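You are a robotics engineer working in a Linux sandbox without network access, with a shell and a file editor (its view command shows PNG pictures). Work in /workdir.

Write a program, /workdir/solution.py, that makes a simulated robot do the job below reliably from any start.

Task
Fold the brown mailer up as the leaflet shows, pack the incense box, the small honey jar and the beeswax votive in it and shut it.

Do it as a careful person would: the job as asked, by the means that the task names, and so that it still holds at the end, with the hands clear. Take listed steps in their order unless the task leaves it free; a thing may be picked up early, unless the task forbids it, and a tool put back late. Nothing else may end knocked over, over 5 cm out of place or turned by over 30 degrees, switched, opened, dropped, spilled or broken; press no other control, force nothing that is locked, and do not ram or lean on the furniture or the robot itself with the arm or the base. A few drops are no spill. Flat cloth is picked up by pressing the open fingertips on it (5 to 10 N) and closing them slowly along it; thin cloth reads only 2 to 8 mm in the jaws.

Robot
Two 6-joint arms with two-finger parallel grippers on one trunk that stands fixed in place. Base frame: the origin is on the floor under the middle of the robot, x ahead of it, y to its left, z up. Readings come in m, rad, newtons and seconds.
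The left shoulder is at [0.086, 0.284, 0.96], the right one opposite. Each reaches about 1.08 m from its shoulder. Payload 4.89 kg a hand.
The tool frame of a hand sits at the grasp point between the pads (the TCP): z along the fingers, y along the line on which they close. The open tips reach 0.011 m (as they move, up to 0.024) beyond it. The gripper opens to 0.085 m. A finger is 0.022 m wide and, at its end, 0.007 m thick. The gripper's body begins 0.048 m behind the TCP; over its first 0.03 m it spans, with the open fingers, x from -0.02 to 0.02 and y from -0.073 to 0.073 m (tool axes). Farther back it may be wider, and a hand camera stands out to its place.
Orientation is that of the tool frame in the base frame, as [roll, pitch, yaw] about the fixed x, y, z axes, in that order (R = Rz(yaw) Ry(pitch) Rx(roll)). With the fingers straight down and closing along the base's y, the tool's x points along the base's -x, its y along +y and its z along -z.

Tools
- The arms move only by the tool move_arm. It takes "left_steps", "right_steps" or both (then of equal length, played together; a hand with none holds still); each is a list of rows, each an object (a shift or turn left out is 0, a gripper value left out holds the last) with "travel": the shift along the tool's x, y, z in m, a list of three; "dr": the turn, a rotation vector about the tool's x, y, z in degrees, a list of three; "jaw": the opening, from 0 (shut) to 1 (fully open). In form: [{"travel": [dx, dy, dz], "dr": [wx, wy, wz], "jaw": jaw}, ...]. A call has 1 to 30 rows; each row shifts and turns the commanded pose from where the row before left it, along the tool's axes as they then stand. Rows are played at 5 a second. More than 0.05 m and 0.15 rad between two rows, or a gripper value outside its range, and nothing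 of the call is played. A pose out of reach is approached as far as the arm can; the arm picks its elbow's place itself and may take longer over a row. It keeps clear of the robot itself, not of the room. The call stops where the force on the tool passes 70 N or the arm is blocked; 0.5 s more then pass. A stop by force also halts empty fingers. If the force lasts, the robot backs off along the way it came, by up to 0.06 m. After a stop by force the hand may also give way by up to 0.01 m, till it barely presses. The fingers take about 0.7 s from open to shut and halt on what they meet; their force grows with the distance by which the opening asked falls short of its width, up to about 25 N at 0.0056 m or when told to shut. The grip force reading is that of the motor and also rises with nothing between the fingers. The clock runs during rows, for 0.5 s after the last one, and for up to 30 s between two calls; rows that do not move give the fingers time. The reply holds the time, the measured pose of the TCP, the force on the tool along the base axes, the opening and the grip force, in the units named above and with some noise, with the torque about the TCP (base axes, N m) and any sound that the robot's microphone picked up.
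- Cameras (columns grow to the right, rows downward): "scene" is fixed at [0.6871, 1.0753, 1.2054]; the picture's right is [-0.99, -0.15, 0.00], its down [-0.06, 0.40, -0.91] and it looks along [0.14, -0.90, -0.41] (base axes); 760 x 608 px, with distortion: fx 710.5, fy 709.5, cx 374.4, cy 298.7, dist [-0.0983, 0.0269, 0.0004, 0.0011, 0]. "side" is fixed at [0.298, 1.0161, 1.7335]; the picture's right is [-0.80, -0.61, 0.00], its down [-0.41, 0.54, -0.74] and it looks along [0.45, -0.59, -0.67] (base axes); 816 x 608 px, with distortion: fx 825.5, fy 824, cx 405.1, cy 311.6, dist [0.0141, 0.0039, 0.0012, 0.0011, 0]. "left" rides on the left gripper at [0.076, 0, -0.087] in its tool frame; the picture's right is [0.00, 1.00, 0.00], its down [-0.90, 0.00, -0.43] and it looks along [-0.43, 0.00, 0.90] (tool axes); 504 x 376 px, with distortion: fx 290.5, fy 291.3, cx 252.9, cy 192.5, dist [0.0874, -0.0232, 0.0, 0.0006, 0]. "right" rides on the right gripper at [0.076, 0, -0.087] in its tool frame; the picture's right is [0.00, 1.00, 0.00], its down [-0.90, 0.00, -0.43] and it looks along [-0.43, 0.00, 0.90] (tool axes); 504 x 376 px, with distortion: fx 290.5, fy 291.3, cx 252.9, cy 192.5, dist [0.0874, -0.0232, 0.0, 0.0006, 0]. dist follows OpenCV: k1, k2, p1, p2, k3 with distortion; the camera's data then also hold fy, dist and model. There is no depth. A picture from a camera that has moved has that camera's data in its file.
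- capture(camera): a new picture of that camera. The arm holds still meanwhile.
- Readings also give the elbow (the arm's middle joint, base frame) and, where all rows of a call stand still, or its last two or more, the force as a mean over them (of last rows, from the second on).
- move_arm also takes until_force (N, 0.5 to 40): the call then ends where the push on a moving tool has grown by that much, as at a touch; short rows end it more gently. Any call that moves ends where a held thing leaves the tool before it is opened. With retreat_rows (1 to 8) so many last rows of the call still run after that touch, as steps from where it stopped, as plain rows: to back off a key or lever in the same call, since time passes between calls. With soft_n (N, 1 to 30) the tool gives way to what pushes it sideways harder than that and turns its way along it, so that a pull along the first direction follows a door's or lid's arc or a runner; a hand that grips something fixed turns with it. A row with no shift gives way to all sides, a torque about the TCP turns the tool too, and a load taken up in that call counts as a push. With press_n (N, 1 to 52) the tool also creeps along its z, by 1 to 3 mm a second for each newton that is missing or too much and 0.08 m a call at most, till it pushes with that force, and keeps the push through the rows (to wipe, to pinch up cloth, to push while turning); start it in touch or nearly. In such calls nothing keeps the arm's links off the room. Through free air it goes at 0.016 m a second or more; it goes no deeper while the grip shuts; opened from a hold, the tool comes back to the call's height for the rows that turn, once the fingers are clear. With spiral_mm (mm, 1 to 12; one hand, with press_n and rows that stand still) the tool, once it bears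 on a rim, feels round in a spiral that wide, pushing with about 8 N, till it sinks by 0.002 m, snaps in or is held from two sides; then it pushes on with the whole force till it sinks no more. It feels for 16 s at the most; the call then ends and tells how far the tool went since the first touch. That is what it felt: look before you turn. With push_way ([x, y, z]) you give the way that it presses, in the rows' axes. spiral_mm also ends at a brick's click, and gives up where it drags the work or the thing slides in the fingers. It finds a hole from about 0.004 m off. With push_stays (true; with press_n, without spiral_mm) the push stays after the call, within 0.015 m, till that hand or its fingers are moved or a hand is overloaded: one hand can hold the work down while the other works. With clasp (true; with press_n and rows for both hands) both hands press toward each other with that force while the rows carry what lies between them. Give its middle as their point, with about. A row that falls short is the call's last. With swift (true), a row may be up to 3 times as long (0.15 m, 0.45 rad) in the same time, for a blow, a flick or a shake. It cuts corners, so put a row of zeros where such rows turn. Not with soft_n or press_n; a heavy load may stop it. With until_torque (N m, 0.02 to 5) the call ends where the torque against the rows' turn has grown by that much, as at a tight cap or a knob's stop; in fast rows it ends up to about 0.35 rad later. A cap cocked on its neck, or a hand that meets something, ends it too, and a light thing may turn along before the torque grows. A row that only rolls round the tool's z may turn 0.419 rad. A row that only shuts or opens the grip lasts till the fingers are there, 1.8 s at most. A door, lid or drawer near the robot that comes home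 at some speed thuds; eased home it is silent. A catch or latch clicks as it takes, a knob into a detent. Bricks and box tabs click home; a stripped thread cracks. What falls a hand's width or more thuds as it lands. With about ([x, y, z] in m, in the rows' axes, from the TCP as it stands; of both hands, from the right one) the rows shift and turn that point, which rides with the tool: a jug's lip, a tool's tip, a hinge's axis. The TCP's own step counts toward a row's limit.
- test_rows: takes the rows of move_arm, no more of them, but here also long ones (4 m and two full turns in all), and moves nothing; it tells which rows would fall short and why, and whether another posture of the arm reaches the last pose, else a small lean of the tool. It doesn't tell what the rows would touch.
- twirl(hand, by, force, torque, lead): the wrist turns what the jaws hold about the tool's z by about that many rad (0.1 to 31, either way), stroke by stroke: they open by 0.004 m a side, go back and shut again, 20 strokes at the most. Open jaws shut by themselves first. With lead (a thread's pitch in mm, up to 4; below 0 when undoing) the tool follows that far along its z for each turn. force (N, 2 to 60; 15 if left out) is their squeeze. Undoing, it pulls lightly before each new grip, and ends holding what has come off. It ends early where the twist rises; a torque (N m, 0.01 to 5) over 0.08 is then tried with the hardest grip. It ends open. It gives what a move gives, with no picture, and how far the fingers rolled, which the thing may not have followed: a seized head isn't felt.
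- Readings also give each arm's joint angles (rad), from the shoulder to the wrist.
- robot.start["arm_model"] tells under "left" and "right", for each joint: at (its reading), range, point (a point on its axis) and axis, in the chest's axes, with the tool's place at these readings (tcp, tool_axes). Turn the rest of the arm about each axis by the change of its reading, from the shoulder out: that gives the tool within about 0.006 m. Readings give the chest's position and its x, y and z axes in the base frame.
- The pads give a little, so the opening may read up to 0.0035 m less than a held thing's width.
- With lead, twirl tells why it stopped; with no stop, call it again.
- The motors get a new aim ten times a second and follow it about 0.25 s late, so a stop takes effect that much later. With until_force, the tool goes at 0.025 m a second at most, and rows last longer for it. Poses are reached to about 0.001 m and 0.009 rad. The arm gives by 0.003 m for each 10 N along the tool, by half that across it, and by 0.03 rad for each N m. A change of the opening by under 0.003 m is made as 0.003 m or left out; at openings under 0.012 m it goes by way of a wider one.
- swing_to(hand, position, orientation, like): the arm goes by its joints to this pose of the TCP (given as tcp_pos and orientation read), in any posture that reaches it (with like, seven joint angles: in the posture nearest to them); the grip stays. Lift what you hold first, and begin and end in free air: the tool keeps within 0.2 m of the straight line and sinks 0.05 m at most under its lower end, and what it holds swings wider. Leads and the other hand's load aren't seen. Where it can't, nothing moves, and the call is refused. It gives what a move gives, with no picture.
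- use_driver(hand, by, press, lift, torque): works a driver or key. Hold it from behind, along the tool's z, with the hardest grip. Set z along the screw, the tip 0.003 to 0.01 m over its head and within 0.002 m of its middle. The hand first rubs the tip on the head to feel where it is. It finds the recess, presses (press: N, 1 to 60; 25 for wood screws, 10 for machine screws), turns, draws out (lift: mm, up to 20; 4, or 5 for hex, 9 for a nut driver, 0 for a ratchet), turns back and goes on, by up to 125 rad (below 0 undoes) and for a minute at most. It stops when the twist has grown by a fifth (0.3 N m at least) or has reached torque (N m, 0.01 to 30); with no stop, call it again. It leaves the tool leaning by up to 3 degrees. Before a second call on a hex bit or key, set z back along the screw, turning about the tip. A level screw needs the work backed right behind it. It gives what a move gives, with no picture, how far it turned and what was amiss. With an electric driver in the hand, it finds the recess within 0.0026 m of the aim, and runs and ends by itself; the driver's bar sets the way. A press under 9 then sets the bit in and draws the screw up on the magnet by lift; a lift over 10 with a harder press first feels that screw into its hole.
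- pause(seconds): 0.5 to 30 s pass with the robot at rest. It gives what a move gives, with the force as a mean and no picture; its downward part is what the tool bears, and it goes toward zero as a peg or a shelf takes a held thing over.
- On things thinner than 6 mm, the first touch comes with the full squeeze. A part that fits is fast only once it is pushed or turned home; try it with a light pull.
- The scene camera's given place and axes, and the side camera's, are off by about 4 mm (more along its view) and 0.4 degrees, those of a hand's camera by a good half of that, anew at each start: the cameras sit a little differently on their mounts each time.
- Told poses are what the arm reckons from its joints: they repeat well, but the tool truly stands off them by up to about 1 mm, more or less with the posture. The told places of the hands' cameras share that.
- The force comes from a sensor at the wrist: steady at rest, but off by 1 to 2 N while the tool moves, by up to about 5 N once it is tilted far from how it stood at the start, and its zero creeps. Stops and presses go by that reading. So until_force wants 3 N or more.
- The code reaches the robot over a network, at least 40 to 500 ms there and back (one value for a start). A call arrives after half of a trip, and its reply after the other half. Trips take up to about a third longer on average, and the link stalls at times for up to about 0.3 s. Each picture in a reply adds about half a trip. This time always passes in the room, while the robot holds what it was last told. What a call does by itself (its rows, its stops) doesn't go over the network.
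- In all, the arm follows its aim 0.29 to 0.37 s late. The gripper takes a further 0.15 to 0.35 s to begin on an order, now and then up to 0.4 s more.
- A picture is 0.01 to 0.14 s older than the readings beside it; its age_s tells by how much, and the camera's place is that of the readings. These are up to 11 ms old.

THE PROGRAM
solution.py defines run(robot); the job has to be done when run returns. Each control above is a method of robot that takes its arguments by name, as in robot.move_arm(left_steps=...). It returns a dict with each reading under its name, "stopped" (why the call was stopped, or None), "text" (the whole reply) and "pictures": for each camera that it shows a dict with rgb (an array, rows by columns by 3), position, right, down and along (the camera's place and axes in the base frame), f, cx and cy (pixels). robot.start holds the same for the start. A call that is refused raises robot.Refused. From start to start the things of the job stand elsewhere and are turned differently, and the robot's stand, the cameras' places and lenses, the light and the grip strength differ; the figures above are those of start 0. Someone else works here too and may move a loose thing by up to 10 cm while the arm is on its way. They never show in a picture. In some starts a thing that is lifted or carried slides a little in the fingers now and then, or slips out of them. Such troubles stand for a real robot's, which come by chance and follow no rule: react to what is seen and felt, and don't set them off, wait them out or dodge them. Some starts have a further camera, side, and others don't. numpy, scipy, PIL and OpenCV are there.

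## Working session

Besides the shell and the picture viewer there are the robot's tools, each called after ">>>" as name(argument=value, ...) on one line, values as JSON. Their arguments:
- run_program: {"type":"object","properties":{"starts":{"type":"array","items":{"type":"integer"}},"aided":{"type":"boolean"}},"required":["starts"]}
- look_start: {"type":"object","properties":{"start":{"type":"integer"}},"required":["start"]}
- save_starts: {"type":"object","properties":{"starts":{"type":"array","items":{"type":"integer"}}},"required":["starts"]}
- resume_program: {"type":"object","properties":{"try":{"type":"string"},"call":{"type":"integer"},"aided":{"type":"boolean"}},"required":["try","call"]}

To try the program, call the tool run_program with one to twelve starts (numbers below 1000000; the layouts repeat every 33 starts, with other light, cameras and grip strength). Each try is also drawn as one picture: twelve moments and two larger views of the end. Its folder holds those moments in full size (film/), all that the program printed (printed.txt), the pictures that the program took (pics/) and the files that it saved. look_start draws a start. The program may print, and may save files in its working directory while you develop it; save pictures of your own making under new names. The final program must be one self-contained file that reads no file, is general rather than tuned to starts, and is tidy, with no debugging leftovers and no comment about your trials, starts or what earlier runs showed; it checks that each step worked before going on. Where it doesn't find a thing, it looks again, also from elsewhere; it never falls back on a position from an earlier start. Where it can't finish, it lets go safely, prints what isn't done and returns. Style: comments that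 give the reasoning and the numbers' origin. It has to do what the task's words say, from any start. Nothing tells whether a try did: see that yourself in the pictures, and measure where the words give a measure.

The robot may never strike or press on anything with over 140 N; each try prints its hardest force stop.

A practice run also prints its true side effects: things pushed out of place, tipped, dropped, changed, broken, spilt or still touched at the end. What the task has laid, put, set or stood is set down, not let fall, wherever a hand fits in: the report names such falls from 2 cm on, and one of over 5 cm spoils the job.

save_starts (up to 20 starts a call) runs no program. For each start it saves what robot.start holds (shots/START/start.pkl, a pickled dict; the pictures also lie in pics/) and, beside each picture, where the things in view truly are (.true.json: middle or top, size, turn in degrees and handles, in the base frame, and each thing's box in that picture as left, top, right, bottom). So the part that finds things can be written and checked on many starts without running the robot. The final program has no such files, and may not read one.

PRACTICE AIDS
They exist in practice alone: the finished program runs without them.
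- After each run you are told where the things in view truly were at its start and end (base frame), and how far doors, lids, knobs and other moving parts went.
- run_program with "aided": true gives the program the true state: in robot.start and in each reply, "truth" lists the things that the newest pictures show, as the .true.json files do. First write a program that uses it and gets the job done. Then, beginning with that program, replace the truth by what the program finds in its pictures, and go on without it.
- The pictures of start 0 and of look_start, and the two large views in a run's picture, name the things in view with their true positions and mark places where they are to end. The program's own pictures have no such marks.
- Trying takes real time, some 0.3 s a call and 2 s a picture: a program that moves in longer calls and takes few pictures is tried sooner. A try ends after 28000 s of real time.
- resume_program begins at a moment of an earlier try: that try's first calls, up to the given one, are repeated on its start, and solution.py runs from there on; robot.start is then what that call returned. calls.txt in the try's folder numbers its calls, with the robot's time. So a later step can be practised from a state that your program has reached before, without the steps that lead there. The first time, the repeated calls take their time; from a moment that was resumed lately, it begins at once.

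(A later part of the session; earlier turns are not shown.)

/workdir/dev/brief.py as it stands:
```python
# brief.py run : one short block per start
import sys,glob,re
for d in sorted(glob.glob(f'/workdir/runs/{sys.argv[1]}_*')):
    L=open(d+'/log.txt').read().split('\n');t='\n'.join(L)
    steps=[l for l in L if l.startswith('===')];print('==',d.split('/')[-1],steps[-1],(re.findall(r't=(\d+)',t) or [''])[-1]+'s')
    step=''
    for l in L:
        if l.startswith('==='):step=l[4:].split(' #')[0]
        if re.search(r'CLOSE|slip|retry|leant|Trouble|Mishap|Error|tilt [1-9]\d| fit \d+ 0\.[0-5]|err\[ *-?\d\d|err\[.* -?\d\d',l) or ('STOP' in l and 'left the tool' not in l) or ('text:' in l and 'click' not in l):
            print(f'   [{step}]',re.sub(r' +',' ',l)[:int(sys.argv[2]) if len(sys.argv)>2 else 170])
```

>>> run_program(starts=[27,52,39,50,1,29,6,14], aided=true)

```text
start 27: the program ran to its end; ended at 728 s after 361 calls; force stops 1, the hardest at 70 N; side effects: none; picture: runs/043_start27/film.png
truly, at the start (base frame, m): brown mailer middle [0.72, -0.338, 0.741], turned -72.0 degrees; incense box middle [0.946, -0.573, 0.753], turned -157.0 degrees; brown mailer inside top [0.724, -0.336, 0.743], turned -72.0 degrees; small honey jar middle [0.782, -0.025, 0.759], turned 51.0 degrees; beeswax votive middle [0.92, -0.062, 0.756], turned 9.0 degrees; brown mailer right front ear middle [0.681, -0.48, 0.741], turned to -0.0 degrees (shut 90.0, open 0.0); brown mailer front wall middle [0.642, -0.364, 0.741], turned to -0.0 degrees (shut 90.0, open 0.0); brown mailer right outer wall middle [0.762, -0.465, 0.741], turned to -0.0 degrees (shut 90.0, open 0.0); brown mailer right wall top middle [0.773, -0.497, 0.741],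 turned to 0.0 degrees (shut 90.0, open 0.0); brown mailer right inner wall middle [0.783, -0.529, 0.741], turned to 0.0 degrees (shut 90.0, open 0.0); brown mailer left inner wall middle [0.657, -0.147, 0.741], turned to 0.0 degrees (shut 90.0, open 0.0); brown mailer left wall top middle [0.667, -0.178, 0.741], turned to 0.0 degrees (shut 90.0, open 0.0); brown mailer left front ear middle [0.604, -0.247, 0.741], turned to -0.0 degrees (shut 90.0, open 0.0); brown mailer left outer wall middle [0.678, -0.21, 0.741], turned to -0.0 degrees (shut 90.0, open 0.0); brown mailer right back ear middle [0.836, -0.429, 0.741], turned to 0.0 degrees (shut 90.0, open 0.0); brown mailer left back ear middle [0.759, -0.195, 0.741], turned to 0.0 degrees (shut 90.0, open 0.0)
truly, at the end (base frame, m): brown mailer middle [0.695, -0.106, 0.741], turned -89.0 degrees; incense box middle [0.699, -0.165, 0.756], turned -179.0 degrees; brown mailer inside top [0.699, -0.106, 0.743], turned -89.0 degrees; small honey jar middle [0.685, -0.055, 0.762], turned 82.0 degrees; beeswax votive middle [0.716, -0.105, 0.76], turned 6.0 degrees; brown mailer right wall top middle [0.697, -0.206, 0.803], turned to 81.1 degrees (shut 90.0, open 0.0); brown mailer left wall top middle [0.693, -0.006, 0.803], turned to 81.8 degrees (shut 90.0, open 0.0); brown mailer lid middle [0.695, -0.106, 0.8], turned to 91.4 degrees (shut 90.0, open 0.0); brown mailer right lid wing middle [0.698, -0.198, 0.778], turned to 89.0 degrees (shut 90.0, open 0.0); brown mailer left lid wing middle [0.694, -0.013, 0.778], turned to 89.0 degrees (shut 90.0, open 0.0); brown mailer right inner wall middle [0.697, -0.202, 0.774], turned to 98.2 degrees (shut 90.0, open 0.0); brown mailer right outer wall middle [0.697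, -0.209, 0.772], turned to 89.6 degrees (shut 90.0, open 0.0); brown mailer left inner wall middle [0.693, -0.009, 0.774], turned to 97.5 degrees (shut 90.0, open 0.0); brown mailer right back ear middle [0.726, -0.205, 0.77], turned to 89.5 degrees (shut 90.0, open 0.0); brown mailer left outer wall middle [0.693, -0.002, 0.772], turned to 89.6 degrees (shut 90.0, open 0.0); brown mailer left back ear middle [0.722, -0.005, 0.77], turned to 89.5 degrees (shut 90.0, open 0.0)
truly, parts that move: brown mailer right front ear turns from 90 (shut) to 0 (open) degrees: -0 at the start, -78.8 to 152.8 on the way, 89.5 at the end; brown mailer front wall turns from 90 (shut) to 0 (open) degrees: -0 at the start, -0 to 163.3 on the way, 89.2 at the end; brown mailer right outer wall turns from 90 (shut) to 0 (open) degrees: -0 at the start, -0.1 to 90.4 on the way, 89.6 at the end; brown mailer right wall top turns from 90 (shut) to 0 (open) degrees: 0 at the start, 0 to 90.2 on the way, 81.1 at the end; brown mailer right inner wall turns from 90 (shut) to 0 (open) degrees: 0 at the start, 0 to 108.7 on the way, 98.2 at the end; brown mailer left inner wall turns from 90 (shut) to 0 (open) degrees: 0 at the start, 0 to 106.9 on the way, 97.5 at the end; brown mailer left wall top turns from 90 (shut) to 0 (open) degrees: 0 at the start, 0 to 99 on the way, 81.8 at the end; brown mailer left front ear turns from 90 (shut) to 0 (open) degrees: -0 at the start, -78.8 to 151.3 on the way, 89.5 at the end

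start 52: the program ran to its end; ended at 299 s after 170 calls; force stops 0; side effects: none; picture: runs/043_start52/film.png
truly, at the start (base frame, m): brown mailer middle [0.74, 0.198, 0.741], turned -103.0 degrees; incense box middle [0.997, -0.084, 0.753], turned -165.0 degrees; brown mailer inside top [0.744, 0.197, 0.743], turned -103.0 degrees; small honey jar middle [0.932, 0.451, 0.759], turned 112.0 degrees; beeswax votive middle [0.83, 0.466, 0.756], turned -23.0 degrees; brown mailer left front ear middle [0.689, 0.337, 0.741], turned to -0.0 degrees (shut 90.0, open 0.0); brown mailer right front ear middle [0.632, 0.097, 0.741], turned to -0.0 degrees (shut 90.0, open 0.0); brown mailer right inner wall middle [0.694, 0.002, 0.741], turned to 0.0 degrees (shut 90.0, open 0.0); brown mailer right wall top middle [0.701, 0.035, 0.741], turned to 0.0 degrees (shut 90.0, open 0.0); brown mailer right outer wall middle [0.709, 0.068, 0.741], turned to -0.0 degrees (shut 90.0, open 0.0); brown mailer left inner wall middle [0.787, 0.394, 0.741], turned to 0.0 degrees (shut 90.0, open 0.0); brown mailer left wall top middle [0.779, 0.361, 0.741], turned to 0.0 degrees (shut 90.0, open 0.0); brown mailer left outer wall middle [0.771, 0.328, 0.741], turned to -0.0 degrees (shut 90.0, open 0.0); brown mailer front wall middle [0.66, 0.217, 0.741], turned to -0.0 degrees (shut 90.0, open 0.0); brown mailer right back ear middle [0.791, 0.059, 0.741], turned to 0.0 degrees (shut 90.0, open 0.0); brown mailer left back ear middle [0.848, 0.299, 0.741], turned to 0.0 degrees (shut 90.0, open 0.0)
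truly, at the end (base frame, m): brown mailer middle [0.634, 0.099, 0.741], turned -90.0 degrees; incense box middle [0.959, -0.18, 0.753], turned -180.0 degrees; brown mailer inside top [0.638, 0.099, 0.743], turned -90.0 degrees; small honey jar middle [0.932, 0.451, 0.759], turned 112.0 degrees; beeswax votive middle [0.83, 0.466, 0.756], turned -23.0 degrees; brown mailer tuck flap middle [0.69, 0.099, 0.931], turned to 1.1 degrees (shut 90.0, open 0.0); brown mailer right lid wing middle [0.688, -0.015, 0.854], turned to 0.1 degrees (shut 90.0, open 0.0); brown mailer left lid wing middle [0.689, 0.214, 0.854], turned to 0.1 degrees (shut 90.0, open 0.0); brown mailer lid middle [0.689, 0.099, 0.853], turned to 0.7 degrees (shut 90.0, open 0.0); brown mailer right back ear middle [0.701, -0.018, 0.77], turned to -39.9 degrees (shut 90.0, open 0.0); brown mailer left back ear middle [0.702, 0.217, 0.77], turned to -39.9 degrees (shut 90.0, open 0.0); brown mailer back wall middle [0.687, 0.099, 0.772], turned to 88.3 degrees (shut 90.0, open 0.0); brown mailer right outer wall middle [0.633, -0.035, 0.742], turned to 0.0 degrees (shut 90.0, open 0.0); brown mailer left outer wall middle [0.634, 0.233, 0.742], turned to 0.1 degrees (shut 90.0, open 0.0); brown mailer left wall top middle [0.634, 0.267, 0.742], turned to 0.6 degrees (shut 90.0, open 0.0); brown mailer right wall top middle [0.633, -0.068, 0.742], turned to 0.1 degrees (shut 90.0, open 0.0)
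truly, parts that move: brown mailer left front ear turns from 90 (shut) to 0 (open) degrees: -0 at the start, -0 to 0.4 on the way, 0.3 at the end; brown mailer right front ear turns from 90 (shut) to 0 (open) degrees: -0 at the start, -0 to 0.4 on the way, 0.4 at the end; brown mailer right inner wall turns from 90 (shut) to 0 (open) degrees: 0 at the start, 0 to 0 on the way, 0 at the end; brown mailer right wall top turns from 90 (shut) to 0 (open) degrees: 0 at the start, 0 to 0.1 on the way, 0.1 at the end; brown mailer right outer wall turns from 90 (shut) to 0 (open) degrees: -0 at the start, -0 to -0 on the way, 0 at the end; brown mailer left inner wall turns from 90 (shut) to 0 (open) degrees: 0 at the start, 0 to 0 on the way, 0 at the end; brown mailer left wall top turns from 90 (shut) to 0 (open) degrees: 0 at the start, 0 to 0.6 on the way, 0.6 at the end; brown mailer left outer wall turns from 90 (shut) to 0 (open) degrees: -0 at the start, -0.1 to 0.1 on the way, 0.1 at the end

start 39: the program ran to its end; ended at 695 s after 303 calls; force stops 0; side effects: none; picture: runs/043_start39/film.png
truly, at the start (base frame, m): brown mailer middle [0.837, 0.289, 0.741], turned 105.0 degrees; incense box middle [0.947, 0.008, 0.753], turned -36.0 degrees; brown mailer inside top [0.833, 0.288, 0.743], turned 105.0 degrees; small honey jar middle [0.989, 0.561, 0.759], turned 111.0 degrees; beeswax votive middle [0.699, 0.604, 0.756], turned -123.0 degrees; brown mailer right lid wing middle [0.648, 0.356, 0.741], turned to 0.0 degrees (shut 90.0, open 0.0); brown mailer left lid wing middle [0.708, 0.135, 0.741], turned to 0.0 degrees (shut 90.0, open 0.0); brown mailer right back ear middle [0.725, 0.386, 0.741], turned to 0.0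 degrees (shut 90.0, open 0.0); brown mailer tuck flap middle [0.603, 0.225, 0.741], turned to -0.0 degrees (shut 90.0, open 0.0); brown mailer lid middle [0.678, 0.246, 0.741], turned to -0.0 degrees (shut 90.0, open 0.0); brown mailer right inner wall middle [0.784, 0.483, 0.741], turned to 0.0 degrees (shut 90.0, open 0.0); brown mailer left back ear middle [0.79, 0.149, 0.741], turned to 0.0 degrees (shut 90.0, open 0.0); brown mailer right wall top middle [0.792, 0.451, 0.741], turned to 0.0 degrees (shut 90.0, open 0.0); brown mailer right outer wall middle [0.801, 0.418, 0.741], turned to -0.0 degrees (shut 90.0, open 0.0); brown mailer back wall middle [0.756, 0.267, 0.741], turned to -0.0 degrees (shut 90.0, open 0.0)
truly, at the end (base frame, m): brown mailer middle [0.697, 0.096, 0.741], turned -90.0 degrees; incense box middle [0.7, 0.037, 0.756], turned 0.0 degrees; brown mailer inside top [0.701, 0.096, 0.743], turned -90.0 degrees; small honey jar middle [0.686, 0.147, 0.762], turned 91.0 degrees; beeswax votive middle [0.718, 0.097, 0.76], turned -153.0 degrees; brown mailer right wall top middle [0.696, -0.004, 0.803], turned to 82.4 degrees (shut 90.0, open 0.0); brown mailer left wall top middle [0.697, 0.196, 0.803], turned to 82.6 degrees (shut 90.0, open 0.0); brown mailer right lid wing middle [0.697, 0.004, 0.778], turned to 89.0 degrees (shut 90.0, open 0.0); brown mailer lid middle [0.697, 0.096, 0.8], turned to 91.4 degrees (shut 90.0, open 0.0); brown mailer left lid wing middle [0.698, 0.189, 0.778], turned to 89.0 degrees (shut 90.0, open 0.0); brown mailer right inner wall middle [0.696, 0.0, 0.773], turned to 96.9 degrees (shut 90.0, open 0.0); brown mailer left inner wall middle [0.697, 0.193, 0.773], turned to 96.7 degrees (shut 90.0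, open 0.0); brown mailer right outer wall middle [0.696, -0.007, 0.772], turned to 89.6 degrees (shut 90.0, open 0.0); brown mailer left outer wall middle [0.697, 0.2, 0.772], turned to 89.6 degrees (shut 90.0, open 0.0); brown mailer right back ear middle [0.725, -0.004, 0.77], turned to 89.5 degrees (shut 90.0, open 0.0); brown mailer left back ear middle [0.726, 0.196, 0.77], turned to 89.5 degrees (shut 90.0, open 0.0)
truly, parts that move: brown mailer right lid wing turns from 90 (shut) to 0 (open) degrees: 0 at the start, 0 to 166 on the way, 89 at the end; brown mailer left lid wing turns from 90 (shut) to 0 (open) degrees: 0 at the start, 0 to 165.1 on the way, 89 at the end; brown mailer right back ear turns from 90 (shut) to 0 (open) degrees: 0 at the start, -78.8 to 152.3 on the way, 89.5 at the end; brown mailer tuck flap turns from 90 (shut) to 0 (open) degrees: -0 at the start, -4.4 to 118.4 on the way, 88.1 at the end; brown mailer lid turns from 90 (shut) to 0 (open) degrees: -0 at the start, -20.6 to 91.5 on the way, 91.4 at the end; brown mailer right inner wall turns from 90 (shut) to 0 (open) degrees: 0 at the start, 0 to 105.8 on the way, 96.9 at the end; brown mailer left back ear turns from 90 (shut) to 0 (open) degrees: 0 at the start, -78.8 to 154.7 on the way, 89.5 at the end; brown mailer right wall top turns from 90 (shut) to 0 (open) degrees: 0 at the start, 0 to 98.3 on the way, 82.4 at the end

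start 50: the program ran to its end; ended at 749 s after 374 calls; force stops 0; side effects: none; picture: runs/043_start50/film.png
truly, at the start (base frame, m): brown mailer middle [0.767, 0.232, 0.741], turned -101.0 degrees; incense box middle [0.854, -0.002, 0.753], turned -98.0 degrees; brown mailer inside top [0.771, 0.231, 0.743], turned -101.0 degrees; small honey jar middle [1.052, 0.387, 0.759], turned 44.0 degrees; beeswax votive middle [0.916, 0.421, 0.756], turned -16.0 degrees; brown mailer left front ear middle [0.71, 0.368, 0.741], turned to -0.0 degrees (shut 90.0, open 0.0); brown mailer left inner wall middle [0.805, 0.429, 0.741], turned to 0.0 degrees (shut 90.0, open 0.0); brown mailer left wall top middle [0.799, 0.396, 0.741], turned to 0.0 degrees (shut 90.0, open 0.0); brown mailer right inner wall middle [0.729, 0.034, 0.741], turned to 0.0 degrees (shut 90.0, open 0.0); brown mailer left outer wall middle [0.792, 0.363, 0.741], turned to -0.0 degrees (shut 90.0, open 0.0); brown mailer right wall top middle [0.735, 0.067, 0.741], turned to 0.0 degrees (shut 90.0, open 0.0); brown mailer right front ear middle [0.663, 0.126, 0.741], turned to -0.0 degrees (shut 90.0, open 0.0); brown mailer right outer wall middle [0.741, 0.1, 0.741], turned to -0.0 degrees (shut 90.0, open 0.0); brown mailer front wall middle [0.686, 0.247, 0.741], turned to -0.0 degrees (shut 90.0, open 0.0); brown mailer left back ear middle [0.87, 0.337, 0.741], turned to 0.0 degrees (shut 90.0, open 0.0); brown mailer right back ear middle [0.823, 0.095, 0.741], turned to 0.0 degrees (shut 90.0, open 0.0)
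truly, at the end (base frame, m): brown mailer middle [0.695, 0.097, 0.741], turned -91.0 degrees; incense box middle [0.698, 0.037, 0.756], turned 179.0 degrees; brown mailer inside top [0.699, 0.097, 0.743], turned -91.0 degrees; small honey jar middle [0.686, 0.147, 0.762], turned 33.0 degrees; beeswax votive middle [0.713, 0.097, 0.76], turned -27.0 degrees; brown mailer left wall top middle [0.696, 0.197, 0.803], turned to 83.0 degrees (shut 90.0, open 0.0); brown mailer right wall top middle [0.694, -0.003, 0.803], turned to 80.9 degrees (shut 90.0, open 0.0); brown mailer left lid wing middle [0.697, 0.189, 0.778], turned to 89.0 degrees (shut 90.0, open 0.0); brown mailer right lid wing middle [0.695, 0.005, 0.778], turned to 89.0 degrees (shut 90.0, open 0.0); brown mailer lid middle [0.695, 0.097, 0.8], turned to 91.4 degrees (shut 90.0, open 0.0); brown mailer left inner wall middle [0.696, 0.193, 0.773], turned to 96.3 degrees (shut 90.0, open 0.0); brown mailer left outer wall middle [0.696, 0.2, 0.772], turned to 89.6 degrees (shut 90.0, open 0.0); brown mailer right inner wall middle [0.694, 0.001, 0.774], turned to 98.4 degrees (shut 90.0, open 0.0); brown mailer right outer wall middle [0.694, -0.007, 0.772], turned to 89.6 degrees (shut 90.0, open 0.0); brown mailer left back ear middle [0.724, 0.197, 0.77], turned to 89.5 degrees (shut 90.0, open 0.0); brown mailer right back ear middle [0.723, -0.003, 0.77], turned to 89.5 degrees (shut 90.0, open 0.0)
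truly, parts that move: brown mailer left front ear turns from 90 (shut) to 0 (open) degrees: -0 at the start, -78.3 to 154.6 on the way, 89.5 at the end; brown mailer left inner wall turns from 90 (shut) to 0 (open) degrees: 0 at the start, 0 to 108.8 on the way, 96.3 at the end; brown mailer left wall top turns from 90 (shut) to 0 (open) degrees: 0 at the start, 0 to 91.6 on the way, 83 at the end; brown mailer right inner wall turns from 90 (shut) to 0 (open) degrees: 0 at the start, 0 to 107 on the way, 98.4 at the end; brown mailer left outer wall turns from 90 (shut) to 0 (open) degrees: -0 at the start, -0.1 to 90.3 on the way, 89.6 at the end; brown mailer right wall top turns from 90 (shut) to 0 (open) degrees: 0 at the start, 0 to 99 on the way, 80.9 at the end; brown mailer right front ear turns from 90 (shut) to 0 (open) degrees: -0 at the start, -78.3 to 153.3 on the way, 89.5 at the end; brown mailer right outer wall turns from 90 (shut) to 0 (open) degrees: -0 at the start, -0 to 90.3 on the way, 89.6 at the end

start 1: the program ran to its end; ended at 713 s after 339 calls; force stops 0; side effects: none; picture: runs/043_start1/film.png
truly, at the start (base frame, m): brown mailer middle [0.719, 0.2, 0.741], turned -97.0 degrees; incense box middle [0.959, -0.003, 0.753], turned -94.0 degrees; brown mailer inside top [0.723, 0.2, 0.743], turned -97.0 degrees; small honey jar middle [0.903, 0.407, 0.759], turned 67.0 degrees; beeswax votive middle [0.815, 0.566, 0.756], turned -101.0 degrees; brown mailer left front ear middle [0.652, 0.332, 0.741], turned to -0.0 degrees (shut 90.0, open 0.0); brown mailer right front ear middle [0.624, 0.087, 0.741], turned to -0.0 degrees (shut 90.0, open 0.0); brown mailer right inner wall middle [0.695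, 0.0, 0.741], turned to 0.0 degrees (shut 90.0, open 0.0); brown mailer right wall top middle [0.699, 0.033, 0.741], turned to 0.0 degrees (shut 90.0, open 0.0); brown mailer right outer wall middle [0.703, 0.067, 0.741], turned to -0.0 degrees (shut 90.0, open 0.0); brown mailer left inner wall middle [0.742, 0.4, 0.741], turned to 0.0 degrees (shut 90.0, open 0.0); brown mailer left wall top middle [0.738, 0.367, 0.741], turned to 0.0 degrees (shut 90.0, open 0.0); brown mailer left outer wall middle [0.734, 0.333, 0.741], turned to -0.0 degrees (shut 90.0, open 0.0); brown mailer front wall middle [0.637, 0.21, 0.741], turned to -0.0 degrees (shut 90.0, open 0.0); brown mailer right back ear middle [0.786, 0.068, 0.741], turned to 0.0 degrees (shut 90.0, open 0.0); brown mailer left back ear middle [0.814, 0.313, 0.741], turned to 0.0 degrees (shut 90.0, open 0.0)
truly, at the end (base frame, m): brown mailer middle [0.697, 0.096, 0.741], turned -90.0 degrees; incense box middle [0.7, 0.038, 0.756], turned 0.0 degrees; brown mailer inside top [0.701, 0.096, 0.743], turned -90.0 degrees; small honey jar middle [0.684, 0.146, 0.762], turned 56.0 degrees; beeswax votive middle [0.718, 0.1, 0.76], turned -120.0 degrees; brown mailer left wall top middle [0.697, 0.196, 0.803], turned to 82.8 degrees (shut 90.0, open 0.0); brown mailer right wall top middle [0.697, -0.004, 0.803], turned to 81.9 degrees (shut 90.0, open 0.0); brown mailer left lid wing middle [0.698, 0.189, 0.778], turned to 89.0 degrees (shut 90.0, open 0.0); brown mailer right lid wing middle [0.698, 0.004, 0.778], turned to 89.0 degrees (shut 90.0, open 0.0); brown mailer lid middle [0.697, 0.096, 0.8], turned to 91.5 degrees (shut 90.0, open 0.0); brown mailer right inner wall middle [0.697, 0.0, 0.773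], turned to 97.3 degrees (shut 90.0, open 0.0); brown mailer left inner wall middle [0.697, 0.193, 0.773], turned to 96.5 degrees (shut 90.0, open 0.0); brown mailer left outer wall middle [0.697, 0.2, 0.772], turned to 89.6 degrees (shut 90.0, open 0.0); brown mailer right outer wall middle [0.697, -0.007, 0.772], turned to 89.6 degrees (shut 90.0, open 0.0); brown mailer left back ear middle [0.725, 0.196, 0.77], turned to 89.5 degrees (shut 90.0, open 0.0); brown mailer right back ear middle [0.726, -0.004, 0.77], turned to 89.5 degrees (shut 90.0, open 0.0)
truly, parts that move: brown mailer left front ear turns from 90 (shut) to 0 (open) degrees: -0 at the start, -78.8 to 153.5 on the way, 89.5 at the end; brown mailer right front ear turns from 90 (shut) to 0 (open) degrees: -0 at the start, -78.8 to 153.5 on the way, 89.5 at the end; brown mailer right inner wall turns from 90 (shut) to 0 (open) degrees: 0 at the start, 0 to 106.4 on the way, 97.3 at the end; brown mailer right wall top turns from 90 (shut) to 0 (open) degrees: 0 at the start, 0 to 99 on the way, 81.9 at the end; brown mailer right outer wall turns from 90 (shut) to 0 (open) degrees: -0 at the start, -0 to 90.3 on the way, 89.6 at the end; brown mailer left inner wall turns from 90 (shut) to 0 (open) degrees: 0 at the start, 0 to 108.6 on the way, 96.5 at the end; brown mailer left wall top turns from 90 (shut) to 0 (open) degrees: 0 at the start, 0 to 94 on the way, 82.8 at the end; brown mailer left outer wall turns from 90 (shut) to 0 (open) degrees: -0 at the start, -0.1 to 90.3 on the way, 89.6 at the end

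start 29: the program ran to its end; ended at 344 s after 169 calls; force stops 0; side effects: none; picture: runs/043_start29/film.png
truly, at the start (base frame, m): brown mailer middle [0.728, 0.15, 0.741], turned -87.0 degrees; incense box middle [0.858, -0.131, 0.753], turned -126.0 degrees; brown mailer inside top [0.732, 0.15, 0.743], turned -87.0 degrees; small honey jar middle [1.014, 0.314, 0.759], turned -75.0 degrees; beeswax votive middle [0.815, 0.362, 0.756], turned 113.0 degrees; brown mailer left front ear middle [0.641, 0.269, 0.741], turned to -0.0 degrees (shut 90.0, open 0.0); brown mailer left inner wall middle [0.719, 0.351, 0.741], turned to 0.0 degrees (shut 90.0, open 0.0); brown mailer left wall top middle [0.72, 0.318, 0.741], turned to 0.0 degrees (shut 90.0, open 0.0); brown mailer left outer wall middle [0.722, 0.284, 0.741], turned to -0.0 degrees (shut 90.0, open 0.0); brown mailer front wall middle [0.645, 0.146, 0.741], turned to -0.0 degrees (shut 90.0, open 0.0); brown mailer right inner wall middle [0.737, -0.051, 0.741], turned to 0.0 degrees (shut 90.0, open 0.0); brown mailer left back ear middle [0.804, 0.276, 0.741], turned to 0.0 degrees (shut 90.0, open 0.0); brown mailer right front ear middle [0.652, 0.023, 0.741], turned to -0.0 degrees (shut 90.0, open 0.0); brown mailer right wall top middle [0.736, -0.018, 0.741], turned to 0.0 degrees (shut 90.0, open 0.0); brown mailer right outer wall middle [0.734, 0.016, 0.741], turned to -0.0 degrees (shut 90.0, open 0.0); brown mailer back wall middle [0.811, 0.154, 0.741], turned to -0.0 degrees (shut 90.0, open 0.0)
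truly, at the end (base frame, m): brown mailer middle [0.634, 0.099, 0.741], turned -89.0 degrees; incense box middle [0.831, -0.224, 0.753], turned -180.0 degrees; brown mailer inside top [0.638, 0.099, 0.743], turned -89.0 degrees; small honey jar middle [1.014, 0.314, 0.759], turned -75.0 degrees; beeswax votive middle [0.897, 0.381, 0.757], turned 108.0 degrees; brown mailer tuck flap middle [0.69, 0.099, 0.931], turned to 0.9 degrees (shut 90.0, open 0.0); brown mailer left lid wing middle [0.688, 0.214, 0.854], turned to 0.1 degrees (shut 90.0, open 0.0); brown mailer right lid wing middle [0.69, -0.015, 0.854], turned to 0.1 degrees (shut 90.0, open 0.0); brown mailer lid middle [0.689, 0.099, 0.853], turned to 0.7 degrees (shut 90.0, open 0.0); brown mailer left back ear middle [0.701, 0.217, 0.77], turned to -40.2 degrees (shut 90.0, open 0.0); brown mailer right back ear middle [0.703, -0.018, 0.77], turned to -40.1 degrees (shut 90.0, open 0.0); brown mailer back wall middle [0.687, 0.099, 0.772], turned to 88.3 degrees (shut 90.0, open 0.0); brown mailer left outer wall middle [0.632, 0.233, 0.742], turned to 0.0 degrees (shut 90.0, open 0.0); brown mailer right outer wall middle [0.635, -0.035, 0.742], turned to 0.2 degrees (shut 90.0, open 0.0); brown mailer left wall top middle [0.632, 0.267, 0.742], turned to 0.5 degrees (shut 90.0, open 0.0); brown mailer right wall top middle [0.636, -0.069, 0.742], turned to 0.1 degrees (shut 90.0, open 0.0)
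truly, parts that move: brown mailer left front ear turns from 90 (shut) to 0 (open) degrees: -0 at the start, -0 to 0.4 on the way, 0.3 at the end; brown mailer left inner wall turns from 90 (shut) to 0 (open) degrees: 0 at the start, 0 to 0 on the way, -0 at the end; brown mailer left wall top turns from 90 (shut) to 0 (open) degrees: 0 at the start, 0 to 0.6 on the way, 0.5 at the end; brown mailer left outer wall turns from 90 (shut) to 0 (open) degrees: -0 at the start, -0.1 to -0 on the way, 0 at the end; brown mailer front wall turns from 90 (shut) to 0 (open) degrees: -0 at the start, -0 to 0.1 on the way, -0 at the end; brown mailer right inner wall turns from 90 (shut) to 0 (open) degrees: 0 at the start, 0 to 0 on the way, -0 at the end; brown mailer left back ear turns from 90 (shut) to 0 (open) degrees: 0 at the start, -78.6 to 0.1 on the way, -40.2 at the end; brown mailer right front ear turns from 90 (shut) to 0 (open) degrees: -0 at the start, -0 to 0.2 on the way, 0.2 at the end

start 6: the program ran to its end; ended at 659 s after 308 calls; force stops 0; side effects: none; picture: runs/043_start6/film.png
truly, at the start (base frame, m): brown mailer middle [0.837, 0.289, 0.741], turned 105.0 degrees; incense box middle [0.947, 0.009, 0.753], turned -36.0 degrees; brown mailer inside top [0.833, 0.288, 0.743], turned 105.0 degrees; small honey jar middle [0.989, 0.561, 0.759], turned 111.0 degrees; beeswax votive middle [0.699, 0.605, 0.756], turned -123.0 degrees; brown mailer left lid wing middle [0.708, 0.136, 0.741], turned to 0.0 degrees (shut 90.0, open 0.0); brown mailer tuck flap middle [0.603, 0.225, 0.741], turned to -0.0 degrees (shut 90.0, open 0.0); brown mailer lid middle [0.678, 0.246, 0.741], turned to -0.0 degrees (shut 90.0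, open 0.0); brown mailer right lid wing middle [0.648, 0.356, 0.741], turned to 0.0 degrees (shut 90.0, open 0.0); brown mailer left back ear middle [0.79, 0.149, 0.741], turned to 0.0 degrees (shut 90.0, open 0.0); brown mailer right back ear middle [0.725, 0.386, 0.741], turned to 0.0 degrees (shut 90.0, open 0.0); brown mailer back wall middle [0.756, 0.267, 0.741], turned to -0.0 degrees (shut 90.0, open 0.0); brown mailer right inner wall middle [0.783, 0.483, 0.741], turned to 0.0 degrees (shut 90.0, open 0.0); brown mailer left wall top middle [0.881, 0.127, 0.741], turned to 0.0 degrees (shut 90.0, open 0.0); brown mailer left outer wall middle [0.872, 0.16, 0.741], turned to -0.0 degrees (shut 90.0, open 0.0); brown mailer left inner wall middle [0.89, 0.095, 0.741], turned to 0.0 degrees (shut 90.0, open 0.0)
truly, at the end (base frame, m): brown mailer middle [0.698, 0.097, 0.741], turned -90.0 degrees; incense box middle [0.701, 0.038, 0.756], turned -1.0 degrees; small honey jar middle [0.684, 0.148, 0.762], turned 91.0 degrees; beeswax votive middle [0.72, 0.098, 0.76], turned -153.0 degrees; brown mailer right wall top middle [0.698, -0.003, 0.803], turned to 81.1 degrees (shut 90.0, open 0.0); brown mailer left wall top middle [0.698, 0.198, 0.803], turned to 81.4 degrees (shut 90.0, open 0.0); brown mailer right lid wing middle [0.699, 0.005, 0.778], turned to 89.0 degrees (shut 90.0, open 0.0); brown mailer left lid wing middle [0.699, 0.19, 0.778], turned to 89.0 degrees (shut 90.0, open 0.0); brown mailer lid middle [0.698, 0.097, 0.8], turned to 91.5 degrees (shut 90.0, open 0.0); brown mailer right inner wall middle [0.698, 0.001, 0.774], turned to 98.1 degrees (shut 90.0, open 0.0); brown mailer left inner wall middle [0.698, 0.194, 0.774], turned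 to 97.9 degrees (shut 90.0, open 0.0); brown mailer right outer wall middle [0.698, -0.006, 0.772], turned to 89.6 degrees (shut 90.0, open 0.0); brown mailer left outer wall middle [0.698, 0.201, 0.772], turned to 89.6 degrees (shut 90.0, open 0.0); brown mailer right back ear middle [0.727, -0.003, 0.77], turned to 89.5 degrees (shut 90.0, open 0.0); brown mailer left back ear middle [0.727, 0.197, 0.77], turned to 89.5 degrees (shut 90.0, open 0.0); brown mailer right front ear middle [0.668, -0.003, 0.771], turned to 89.5 degrees (shut 90.0, open 0.0)
truly, parts that move: brown mailer left lid wing turns from 90 (shut) to 0 (open) degrees: 0 at the start, 0 to 164.3 on the way, 89 at the end; brown mailer tuck flap turns from 90 (shut) to 0 (open) degrees: -0 at the start, -3.8 to 117 on the way, 88.1 at the end; brown mailer lid turns from 90 (shut) to 0 (open) degrees: -0 at the start, -21.6 to 91.5 on the way, 91.5 at the end; brown mailer right lid wing turns from 90 (shut) to 0 (open) degrees: 0 at the start, 0 to 166.1 on the way, 89 at the end; brown mailer left back ear turns from 90 (shut) to 0 (open) degrees: 0 at the start, -78.8 to 153.9 on the way, 89.5 at the end; brown mailer right back ear turns from 90 (shut) to 0 (open) degrees: 0 at the start, -78.8 to 151.4 on the way, 89.5 at the end; brown mailer back wall turns from 90 (shut) to 0 (open) degrees: -0 at the start, -0 to 163.2 on the way, 91.3 at the end; brown mailer right inner wall turns from 90 (shut) to 0 (open) degrees: 0 at the start, 0 to 109.3 on the way, 98.1 at the end

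start 14: the program ran to its end; ended at 256 s after 130 calls; force stops 0; side effects: none; picture: runs/043_start14/film.png
truly, at the start (base frame, m): brown mailer middle [0.785, 0.332, 0.741], turned 150.0 degrees; incense box middle [0.824, -0.001, 0.753], turned 41.0 degrees; brown mailer inside top [0.783, 0.329, 0.743], turned 150.0 degrees; small honey jar middle [0.738, 0.68, 0.759], turned 114.0 degrees; beeswax votive middle [0.792, 0.557, 0.756], turned -158.0 degrees; brown mailer tuck flap middle [0.663, 0.123, 0.741], turned to -0.0 degrees (shut 90.0, open 0.0); brown mailer lid middle [0.703, 0.19, 0.741], turned to -0.0 degrees (shut 90.0, open 0.0); brown mailer right lid wing middle [0.604, 0.247, 0.741], turned to 0.0 degrees (shut 90.0, open 0.0); brown mailer right inner wall middle [0.611, 0.433, 0.741], turned to -0.0 degrees (shut 90.0, open 0.0); brown mailer left lid wing middle [0.801, 0.132, 0.741], turned to 0.0 degrees (shut 90.0, open 0.0); brown mailer right wall top middle [0.64, 0.416, 0.741], turned to -0.0 degrees (shut 90.0, open 0.0); brown mailer back wall middle [0.743, 0.26, 0.741], turned to -0.0 degrees (shut 90.0, open 0.0); brown mailer right back ear middle [0.638, 0.323, 0.741], turned to 0.0 degrees (shut 90.0, open 0.0); brown mailer right outer wall middle [0.669, 0.399, 0.741], turned to -0.0 degrees (shut 90.0, open 0.0); brown mailer left back ear middle [0.851, 0.2, 0.741], turned to 0.0 degrees (shut 90.0, open 0.0); brown mailer right front ear middle [0.72, 0.464, 0.741], turned to -0.0 degrees (shut 90.0, open 0.0)
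truly, at the end (base frame, m): brown mailer middle [0.633, 0.1, 0.741], turned -90.0 degrees; incense box middle [0.683, -0.24, 0.753], turned 0.0 degrees; brown mailer inside top [0.637, 0.1, 0.743], turned -90.0 degrees; small honey jar middle [0.738, 0.68, 0.759], turned 114.0 degrees; beeswax votive middle [0.792, 0.557, 0.756], turned -158.0 degrees; brown mailer tuck flap middle [0.69, 0.099, 0.931], turned to 1.2 degrees (shut 90.0, open 0.0); brown mailer left lid wing middle [0.689, 0.214, 0.854], turned to 0.1 degrees (shut 90.0, open 0.0); brown mailer right lid wing middle [0.688, -0.015, 0.854], turned to 0.2 degrees (shut 90.0, open 0.0); brown mailer lid middle [0.689, 0.099, 0.853], turned to 0.7 degrees (shut 90.0, open 0.0); brown mailer left back ear middle [0.701, 0.217, 0.77], turned to -39.5 degrees (shut 90.0, open 0.0); brown mailer right back ear middle [0.701, -0.018, 0.77], turned to -39.5 degrees (shut 90.0, open 0.0); brown mailer back wall middle [0.686, 0.099, 0.772], turned to 87.9 degrees (shut 90.0, open 0.0); brown mailer left outer wall middle [0.633, 0.234, 0.742], turned to 0.0 degrees (shut 90.0, open 0.0); brown mailer right outer wall middle [0.632, -0.034, 0.742], turned to 0.0 degrees (shut 90.0, open 0.0); brown mailer left wall top middle [0.633, 0.267, 0.742], turned to 0.6 degrees (shut 90.0, open 0.0); brown mailer right wall top middle [0.632, -0.068, 0.742], turned to 0.1 degrees (shut 90.0, open 0.0)
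truly, parts that move: brown mailer tuck flap turns from 90 (shut) to 0 (open) degrees: -0 at the start, -3.5 to 3.3 on the way, 1.2 at the end; brown mailer lid turns from 90 (shut) to 0 (open) degrees: -0 at the start, -0.3 to 9.4 on the way, 0.7 at the end; brown mailer right lid wing turns from 90 (shut) to 0 (open) degrees: 0 at the start, 0 to 0.2 on the way, 0.2 at the end; brown mailer right inner wall turns from 90 (shut) to 0 (open) degrees: -0 at the start, -0 to -0 on the way, 0 at the end; brown mailer left lid wing turns from 90 (shut) to 0 (open) degrees: 0 at the start, 0 to 0.1 on the way, 0.1 at the end; brown mailer right wall top turns from 90 (shut) to 0 (open) degrees: -0 at the start, -0 to 0.1 on the way, 0.1 at the end; brown mailer back wall turns from 90 (shut) to 0 (open) degrees: -0 at the start, -0 to 163 on the way, 87.9 at the end; brown mailer right back ear turns from 90 (shut) to 0 (open) degrees: 0 at the start, -78.8 to 0.2 on the way, -39.5 at the end
```

```bash
cd /workdir && python3 dev/brief.py 043 200
```

```text
== 043_start1 === END 713s
   [lay]  fit 535 0.53
   [lay]  fit 542 0.53
   [lay] retry? #53 t=84 
   [lay] retry? #64 t=100 
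   [lay] retry? #74 t=115 
   [pack] refound votive 0.63 #262 t=536 vot err[-0.4 0.9] tilt 0 vot in[-3. 22. 20.] yaw -30 tilt 0
   [pack] refound honey jar 0.48 #278 t=571 hon err[-0.2 1.8] tilt 0 hon in[-50. -12. 22.] yaw 146 tilt 0
== 043_start14 === turn #85 256s
   [lay] retry? #52 t=86 
   [turn] retry? #94 t=178 box off(-3,-1,0) tilt 0 
   [turn] retry? #103 t=198 
   [turn] retry? #112 t=217 
   [turn] retry? #121 t=237 
   [turn] retry? #130 t=256 
   [turn]  raise Trouble(trouble)
   [turn] <run_path>.Trouble: it didn't stay
== 043_start27 === END 727s
   [lay]  STOP: 123.8 stopped in row 12 (right hand): the force on the tool passed its limit at 70 N (the readings are from after the stop) ['lay_lid_forward', 'until', 'swivel', 'drag']
   [lay] retry after: stopped in row 12 (right hand): the force on the tool passed its limit at 70 N (the readings are from after the stop); the commanded pose is now the measured one #73 t=124 box off(4,10,39
   [lay]  fit 63 0.06
   [lay] retry? #79 t=130 
   [lay] retry? #89 t=144 
   [lay] retry? #99 t=159 
   [pack] refound votive 0.62 #284 t=559 vot err[0.6 0.7] tilt 0 vot in[-1. 21. 20.] yaw 95 tilt 0
   [pack] refound honey jar 0.47 #300 t=592 hon err[0.5 2.1] tilt 0 hon in[-52. -9. 22.] yaw 171 tilt 0
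== 043_start29 === turn #124 343s
   [lay] retry? #68 t=119 
   [lay] retry? #79 t=138 
   [lay] retry? #90 t=157 
   [turn] retry? #133 t=259 
   [turn] retry? #142 t=280 
   [turn] retry? #151 t=301 
   [turn] retry? #160 t=322 
   [turn] retry? #169 t=343 
   [turn]  raise Trouble(trouble)
   [turn] <run_path>.Trouble: it didn't stay
== 043_start39 === END 695s
   [pack] refound votive 0.63 #226 t=507 vot err[-0.7 0.4] tilt 0 vot in[-1. 21. 20.] yaw -63 tilt 0
   [pack] refound honey jar 0.57 #242 t=545 hon err[-1.8 2.5] tilt 0 hon in[-51. -9. 22.] yaw -179 tilt 0
== 043_start50 === END 749s
   [lay] retry? #53 t=82 
   [lay] retry? #65 t=99 
   [lay] retry? #77 t=115 
   [lay] retry? #88 t=130 
   [pack] refound votive 0.65 #277 t=540 vot err[-0.8 0.5] tilt 0 vot in[ 0. 18. 20.] yaw 64 tilt 0
   [pack] refound honey jar 0.39 #313 t=606 hon err[-1.4 1.7] tilt 0 hon in[-50. -9. 22.] yaw 123 tilt 0
== 043_start52 === turn #125 299s
   [lay]  fit 424 0.39
   [lay]  fit 426 0.40
   [lay]  fit 620 0.58
   [lay]  fit 621 0.58
   [lay] retry? #58 t=86 
   [lay] retry? #68 t=102 
   [lay] retry? #79 t=118 
   [lay] retry? #90 t=134 
   [turn] retry? #134 t=224 
   [turn] retry? #143 t=242 
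   [turn] retry? #152 t=261 
   [turn] retry? #161 t=280 
   [turn] retry? #170 t=299 
   [turn]  raise Trouble(trouble)
   [turn] <run_path>.Trouble: it didn't stay
== 043_start6 === END 659s
   [pack] refound votive 0.64 #231 t=483 vot err[-0.6 0.4] tilt 0 vot in[-1. 21. 20.] yaw -63 tilt 0
   [pack] refound honey jar 0.55 #247 t=520 hon err[-0.6 2.3] tilt 0 hon in[-51. -13. 22.] yaw -179 tilt 0
```

```bash
cd /workdir && for s in 14 52 1 27; do echo "== $s"; sed -n '/=== turn/,/=== ears1/p' runs/043_start$s/log.txt | grep -v retry | cut -c1-170 | head -12; done; sed -n '/=== lay/,/=== back/p' runs/043_start27/log.txt | cut -c1-220
```

```text
== 14
=== turn #85
pinch #88 t=165 box off(8,-1,-0) tilt 0 flap=-4 | l F[0 1 1] e[ 1  1 -1] g2.7
look #94 t=178 (633,103,-90) err(2.5,0.6,-0.2) back=87/86
pinch #97 t=189  | l F[0 1 0] e[ 1  1 -1] g2.7
look #103 t=198 (634,100,-90) err(2.2,0.0,-0.1) 
pinch #106 t=209  | l F[0 1 1] e[ 1  1 -1] g2.7
look #112 t=217 (634,100,-90) err(2.2,0.2,-0.1) 
pinch #115 t=228  | l F[0 1 0] e[ 0  1 -1] g2.7
look #121 t=237 (634,100,-90) err(2.4,-0.1,-0.3) 
pinch #124 t=248  | l F[1 1 1] e[1 1 0] g2.7
look #130 t=256 (635,100,-90) err(1.7,-0.3,-0.2) 
Traceback (most recent call last):
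== 52
=== turn #125
pinch #128 t=211 box off(6,-1,-0) tilt 0 flap=-4 | l F[0 1 1] e[0 0 1] g2.8
look #134 t=224 (635,102,-90) err(1.7,0.3,-0.0) back=87/86
pinch #137 t=234  | l F[0 1 0] e[0 0 1] g2.8
look #143 t=242 (635,100,-90) err(1.9,0.9,-0.0) 
pinch #146 t=253  | l F[-1  1  0] e[0 0 0] g2.8
look #152 t=261 (635,100,-90) err(1.8,0.8,0.1) 
pinch #155 t=272  | l F[-1  0  0] e[0 0 1] g2.8
look #161 t=280 (635,100,-90) err(2.1,0.7,0.1) 
pinch #164 t=291  | l F[0 0 0] e[0 0 0] g2.8
look #170 t=299 (636,100,-90) err(1.7,1.2,-0.0) 
Traceback (most recent call last):
== 1
=== turn #110
pinch #113 t=197 box off(8,-1,-0) tilt 0 flap=-5 | l F[-1  0  1] e[1 0 1] g2.8
look #119 t=210 (623,102,-90) err(1.0,0.7,0.3) back=85/84
=== front #119
pressed #124 t=223  | r F[-1 -2 32] e[ 2  1 14] g0.0
bent #131 t=238 back=87 front=163 Lfe=-79 Rfe=-79 | l F[ 0  2 30] e[ 3  0 15] g0.0 | r F[ 2  0 30] e[ 3  1 14] g0.0
look #138 t=250 (626,102,-91) err(1.1,0.9,0.2) front=94/93 back=88/87 Lfe=-40/-40 Rfe=-40/-40
=== ears1 #138
== 27
=== turn #133
pinch #136 t=237 box off(5,-1,1) tilt 0 flap=-4 | r F[0 0 1] e[0 2 0] g2.7
look #142 t=250 (624,-96,-90) err(1.2,0.9,0.4) back=86/84
=== front #142
pressed #147 t=262  | l F[-3  1 28] e[ 2  1 13] g0.0
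bent #154 t=277 box off(2,-2,1) tilt 0 front=163 Lfe=-79 Rfe=-79 | l F[ 0 -2 26] e[ 3  0 13] g0.0 | r F[ 0 -2 31] e[ 3  1 15] g0.0
look #161 t=288 (627,-96,-88) err(1.1,1.3,0.6) front=94/92 Lfe=-40/-39 Rfe=-40/-39
=== ears1 #161
=== lay #45
pressed #49 t=89  | r F[-2  0 13] e[1 0 8] g0.0
look #55 t=98 (713,-145,-75) err(-1.4,1.7,0.1) 
calibrated 0.87 #63 t=109 (714,-146,-74) err(0.1,1.2,0.5) z=741.1 edge=597 [-1.7 -0.5  3.  -0.1  0.3 -0.2] [-1.3  3.3 -3.1  0.1  0.2 -0.3]
look #67 t=114 (714,-146,-74) err(0.2,1.1,0.5) 
pressed #72 t=121  | l F[ 0  0 14] e[0 0 8] g0.0 | r F[-1  0 13] e[ 1 -1  8] g0.0
   STOP: 123.8 stopped in row 12 (right hand): the force on the tool passed its limit at 70 N (the readings are from after the stop) ['lay_lid_forward', 'until', 'swivel', 'drag']
retry after: stopped in row 12 (right hand): the force on the tool passed its limit at 70 N (the readings are from after the stop); the commanded pose is now the measured one #73 t=124 box off(4,10,39) tilt 0 
   fit 63 0.06
look #79 t=130 (718,-136,-35) err(0.2,0.4,-0.0) 
retry? #79 t=130 
pressed #83 t=136  | l F[-2  1 13] e[ 0 -1  6] g0.0 | r F[ 0 -1 13] e[1 1 6] g0.0
look #89 t=144 (731,-129,8) err(1.0,0.9,0.1) 
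retry? #89 t=144 
pressed #93 t=151  | l F[-2  1 12] e[0 0 6] g0.0 | r F[-1 -1 15] e[0 1 7] g0.0
look #99 t=159 (749,-116,55) err(0.4,1.3,-0.3) 
retry? #99 t=159 
pressed #103 t=165  | l F[-2  1 13] e[0 0 7] g0.0 | r F[ 1  1 14] e[1 1 5] g0.0
look #109 t=174 (791,-102,91) err(0.7,0.9,0.4) 
=== back #109
```

```bash
cd /workdir && sed -n '68,78p' runs/043_start27/calls.txt | cut -c1-400; ls runs/043_start27/ runs/043_start27/film; ls runs/043_start27/pics | head -50 | tr '\n' ' '; cat dev/film.py; sed -n '1,/=== lay/p' runs/043_start27/log.txt | cut -c1-200
```

```text
68 117.1 s move_arm
69 118.3 s move_arm
70 119.2 s move_arm
71 120.0 s move_arm
72 120.8 s move_arm
73 123.8 s move_arm
74 125.2 s move_arm
75 126.7 s move_arm
76 128.9 s move_arm
77 129.8 s move_arm
78 129.8 s capture
runs/043_start27/:
calls.txt
film
film.png
log.txt
pics
printed.txt
rec.pkl
solution.py
states.json

runs/043_start27/film:
00_0s.png
01_28s.png
02_62s.png
03_87s.png
04_127s.png
05_158s.png
06_226s.png
07_287s.png
08_408s.png
09_504s.png
10_666s.png
11_728s.png
000_left.json 000_left.png 000_right.json 000_right.png 000_scene.json 000_scene.png 000_side.json 000_side.png 003_left.json 003_left.png 004_right.json 004_right.png 008_left.json 008_left.png 009_right.json 009_right.png 014_left.json 014_left.png 030_left.json 030_left.png 041_left.json 041_left.png 047_right.json 047_right.png 069_left.json 069_left.png 070_right.json 070_right.png 074_left.json 074_left.png 075_right.json 075_right.png 079_left.json 079_left.png 080_right.json 080_right.png 083_left.json 083_left.png 084_right.json 084_right.png 098_left.json 098_left.png 099_right.json 099_right.png 110_left.json 110_left.png 111_right.json 111_right.png 122_left.json 122_left.png import sys,glob,cv2,numpy as np
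# film.py run kind idx... : montage of frames
d=sorted(glob.glob('/workdir/runs/'+sys.argv[1]+'*'))[-1]
kind=sys.argv[2]
fs=sorted(glob.glob(d+'/film/*.png')) if kind=='film' else sorted(glob.glob(d+f'/pics/*{kind}.png'))
idx=[int(a) for a in sys.argv[3:]] or range(len(fs))
ims=[]
for i in idx:
    im=cv2.imread(fs[i]);im=cv2.resize(im,(640,int(640*im.shape[0]/im.shape[1])),interpolation=cv2.INTER_AREA if im.shape[1]>640 else cv2.INTER_CUBIC)
    cv2.putText(im,fs[i].split('/')[-1],(5,20),0,0.6,(0,255,255),2);ims.append(im)
H=max(i.shape[0] for i in ims);ims=[np.pad(i,((0,H-i.shape[0]),(0,0),(0,0))) for i in ims]
n=min(3,len(ims)) if len(ims)!=4 else 2
while len(ims)%n: ims.append(np.zeros_like(ims[0]))
cv2.imwrite('/workdir/tmp/a.png',np.vstack([np.hstack(ims[j:j+n]) for j in range(0,len(ims),n)]));print(len(fs))
=== find #0
found 0.81 #8 t=9 (720,-338,-72) err(-0.4,-0.1,0.0) z=739.0 edge=597 [0. 0. 0. 0. 0. 0.] [0. 0. 0. 0. 0. 0.]
=== clear #8
park honey jar Grasp(hand='left', toward=160.0, lean=10, width=46.0, gap=74.0) at [667. 210. 739.] #8 t=9 
close look at honey jar 0.72 #12 t=18  hon err[-0.2  0.9] tilt 0
gripped honey jar #15 t=25  | l F[-1  0  0] e[-1  0 -1] g45.9
set honey jar -0.7 #18 t=31  | l F[ 0 -1  0] e[0 0 0] g45.9
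park votive Grasp(hand='left', toward=160.0, lean=30, width=42.0, gap=70.0) at [907. 180. 739.] #20 t=34 
close look at votive 0.63 #24 t=39  vot err[0.4 0.8] tilt 0
gripped votive #27 t=46  | l F[-1  0  0] e[ 0  0 -1] g34.3
park votive Grasp(hand='left', toward=160.0, lean=30, width=42.0, gap=70.0) at [907. 180. 739.] #29 t=48 
close look at votive 0.82 #33 t=52  vot err[0.2 0.8] tilt 0
park votive Grasp(hand='right', toward=-160.0, lean=38, width=42.0, gap=70.0) at [ 892. -480.  739.] #33 t=52 
close look at votive 0.60 #37 t=63  vot err[2.1 3.4] tilt 0
gripped votive #40 t=71  | r F[-1 -1  2] e[ 0 -1  0] g40.8
set votive 0.1 #43 t=80  | r F[-1  1  2] e[0 0 0] g40.8
=== lay #45
```

```bash
cd /workdir && python3 dev/film.py 043_start27 film 2 3 4 5; cat runs/043_start27/printed.txt | head
```

```text
12
```

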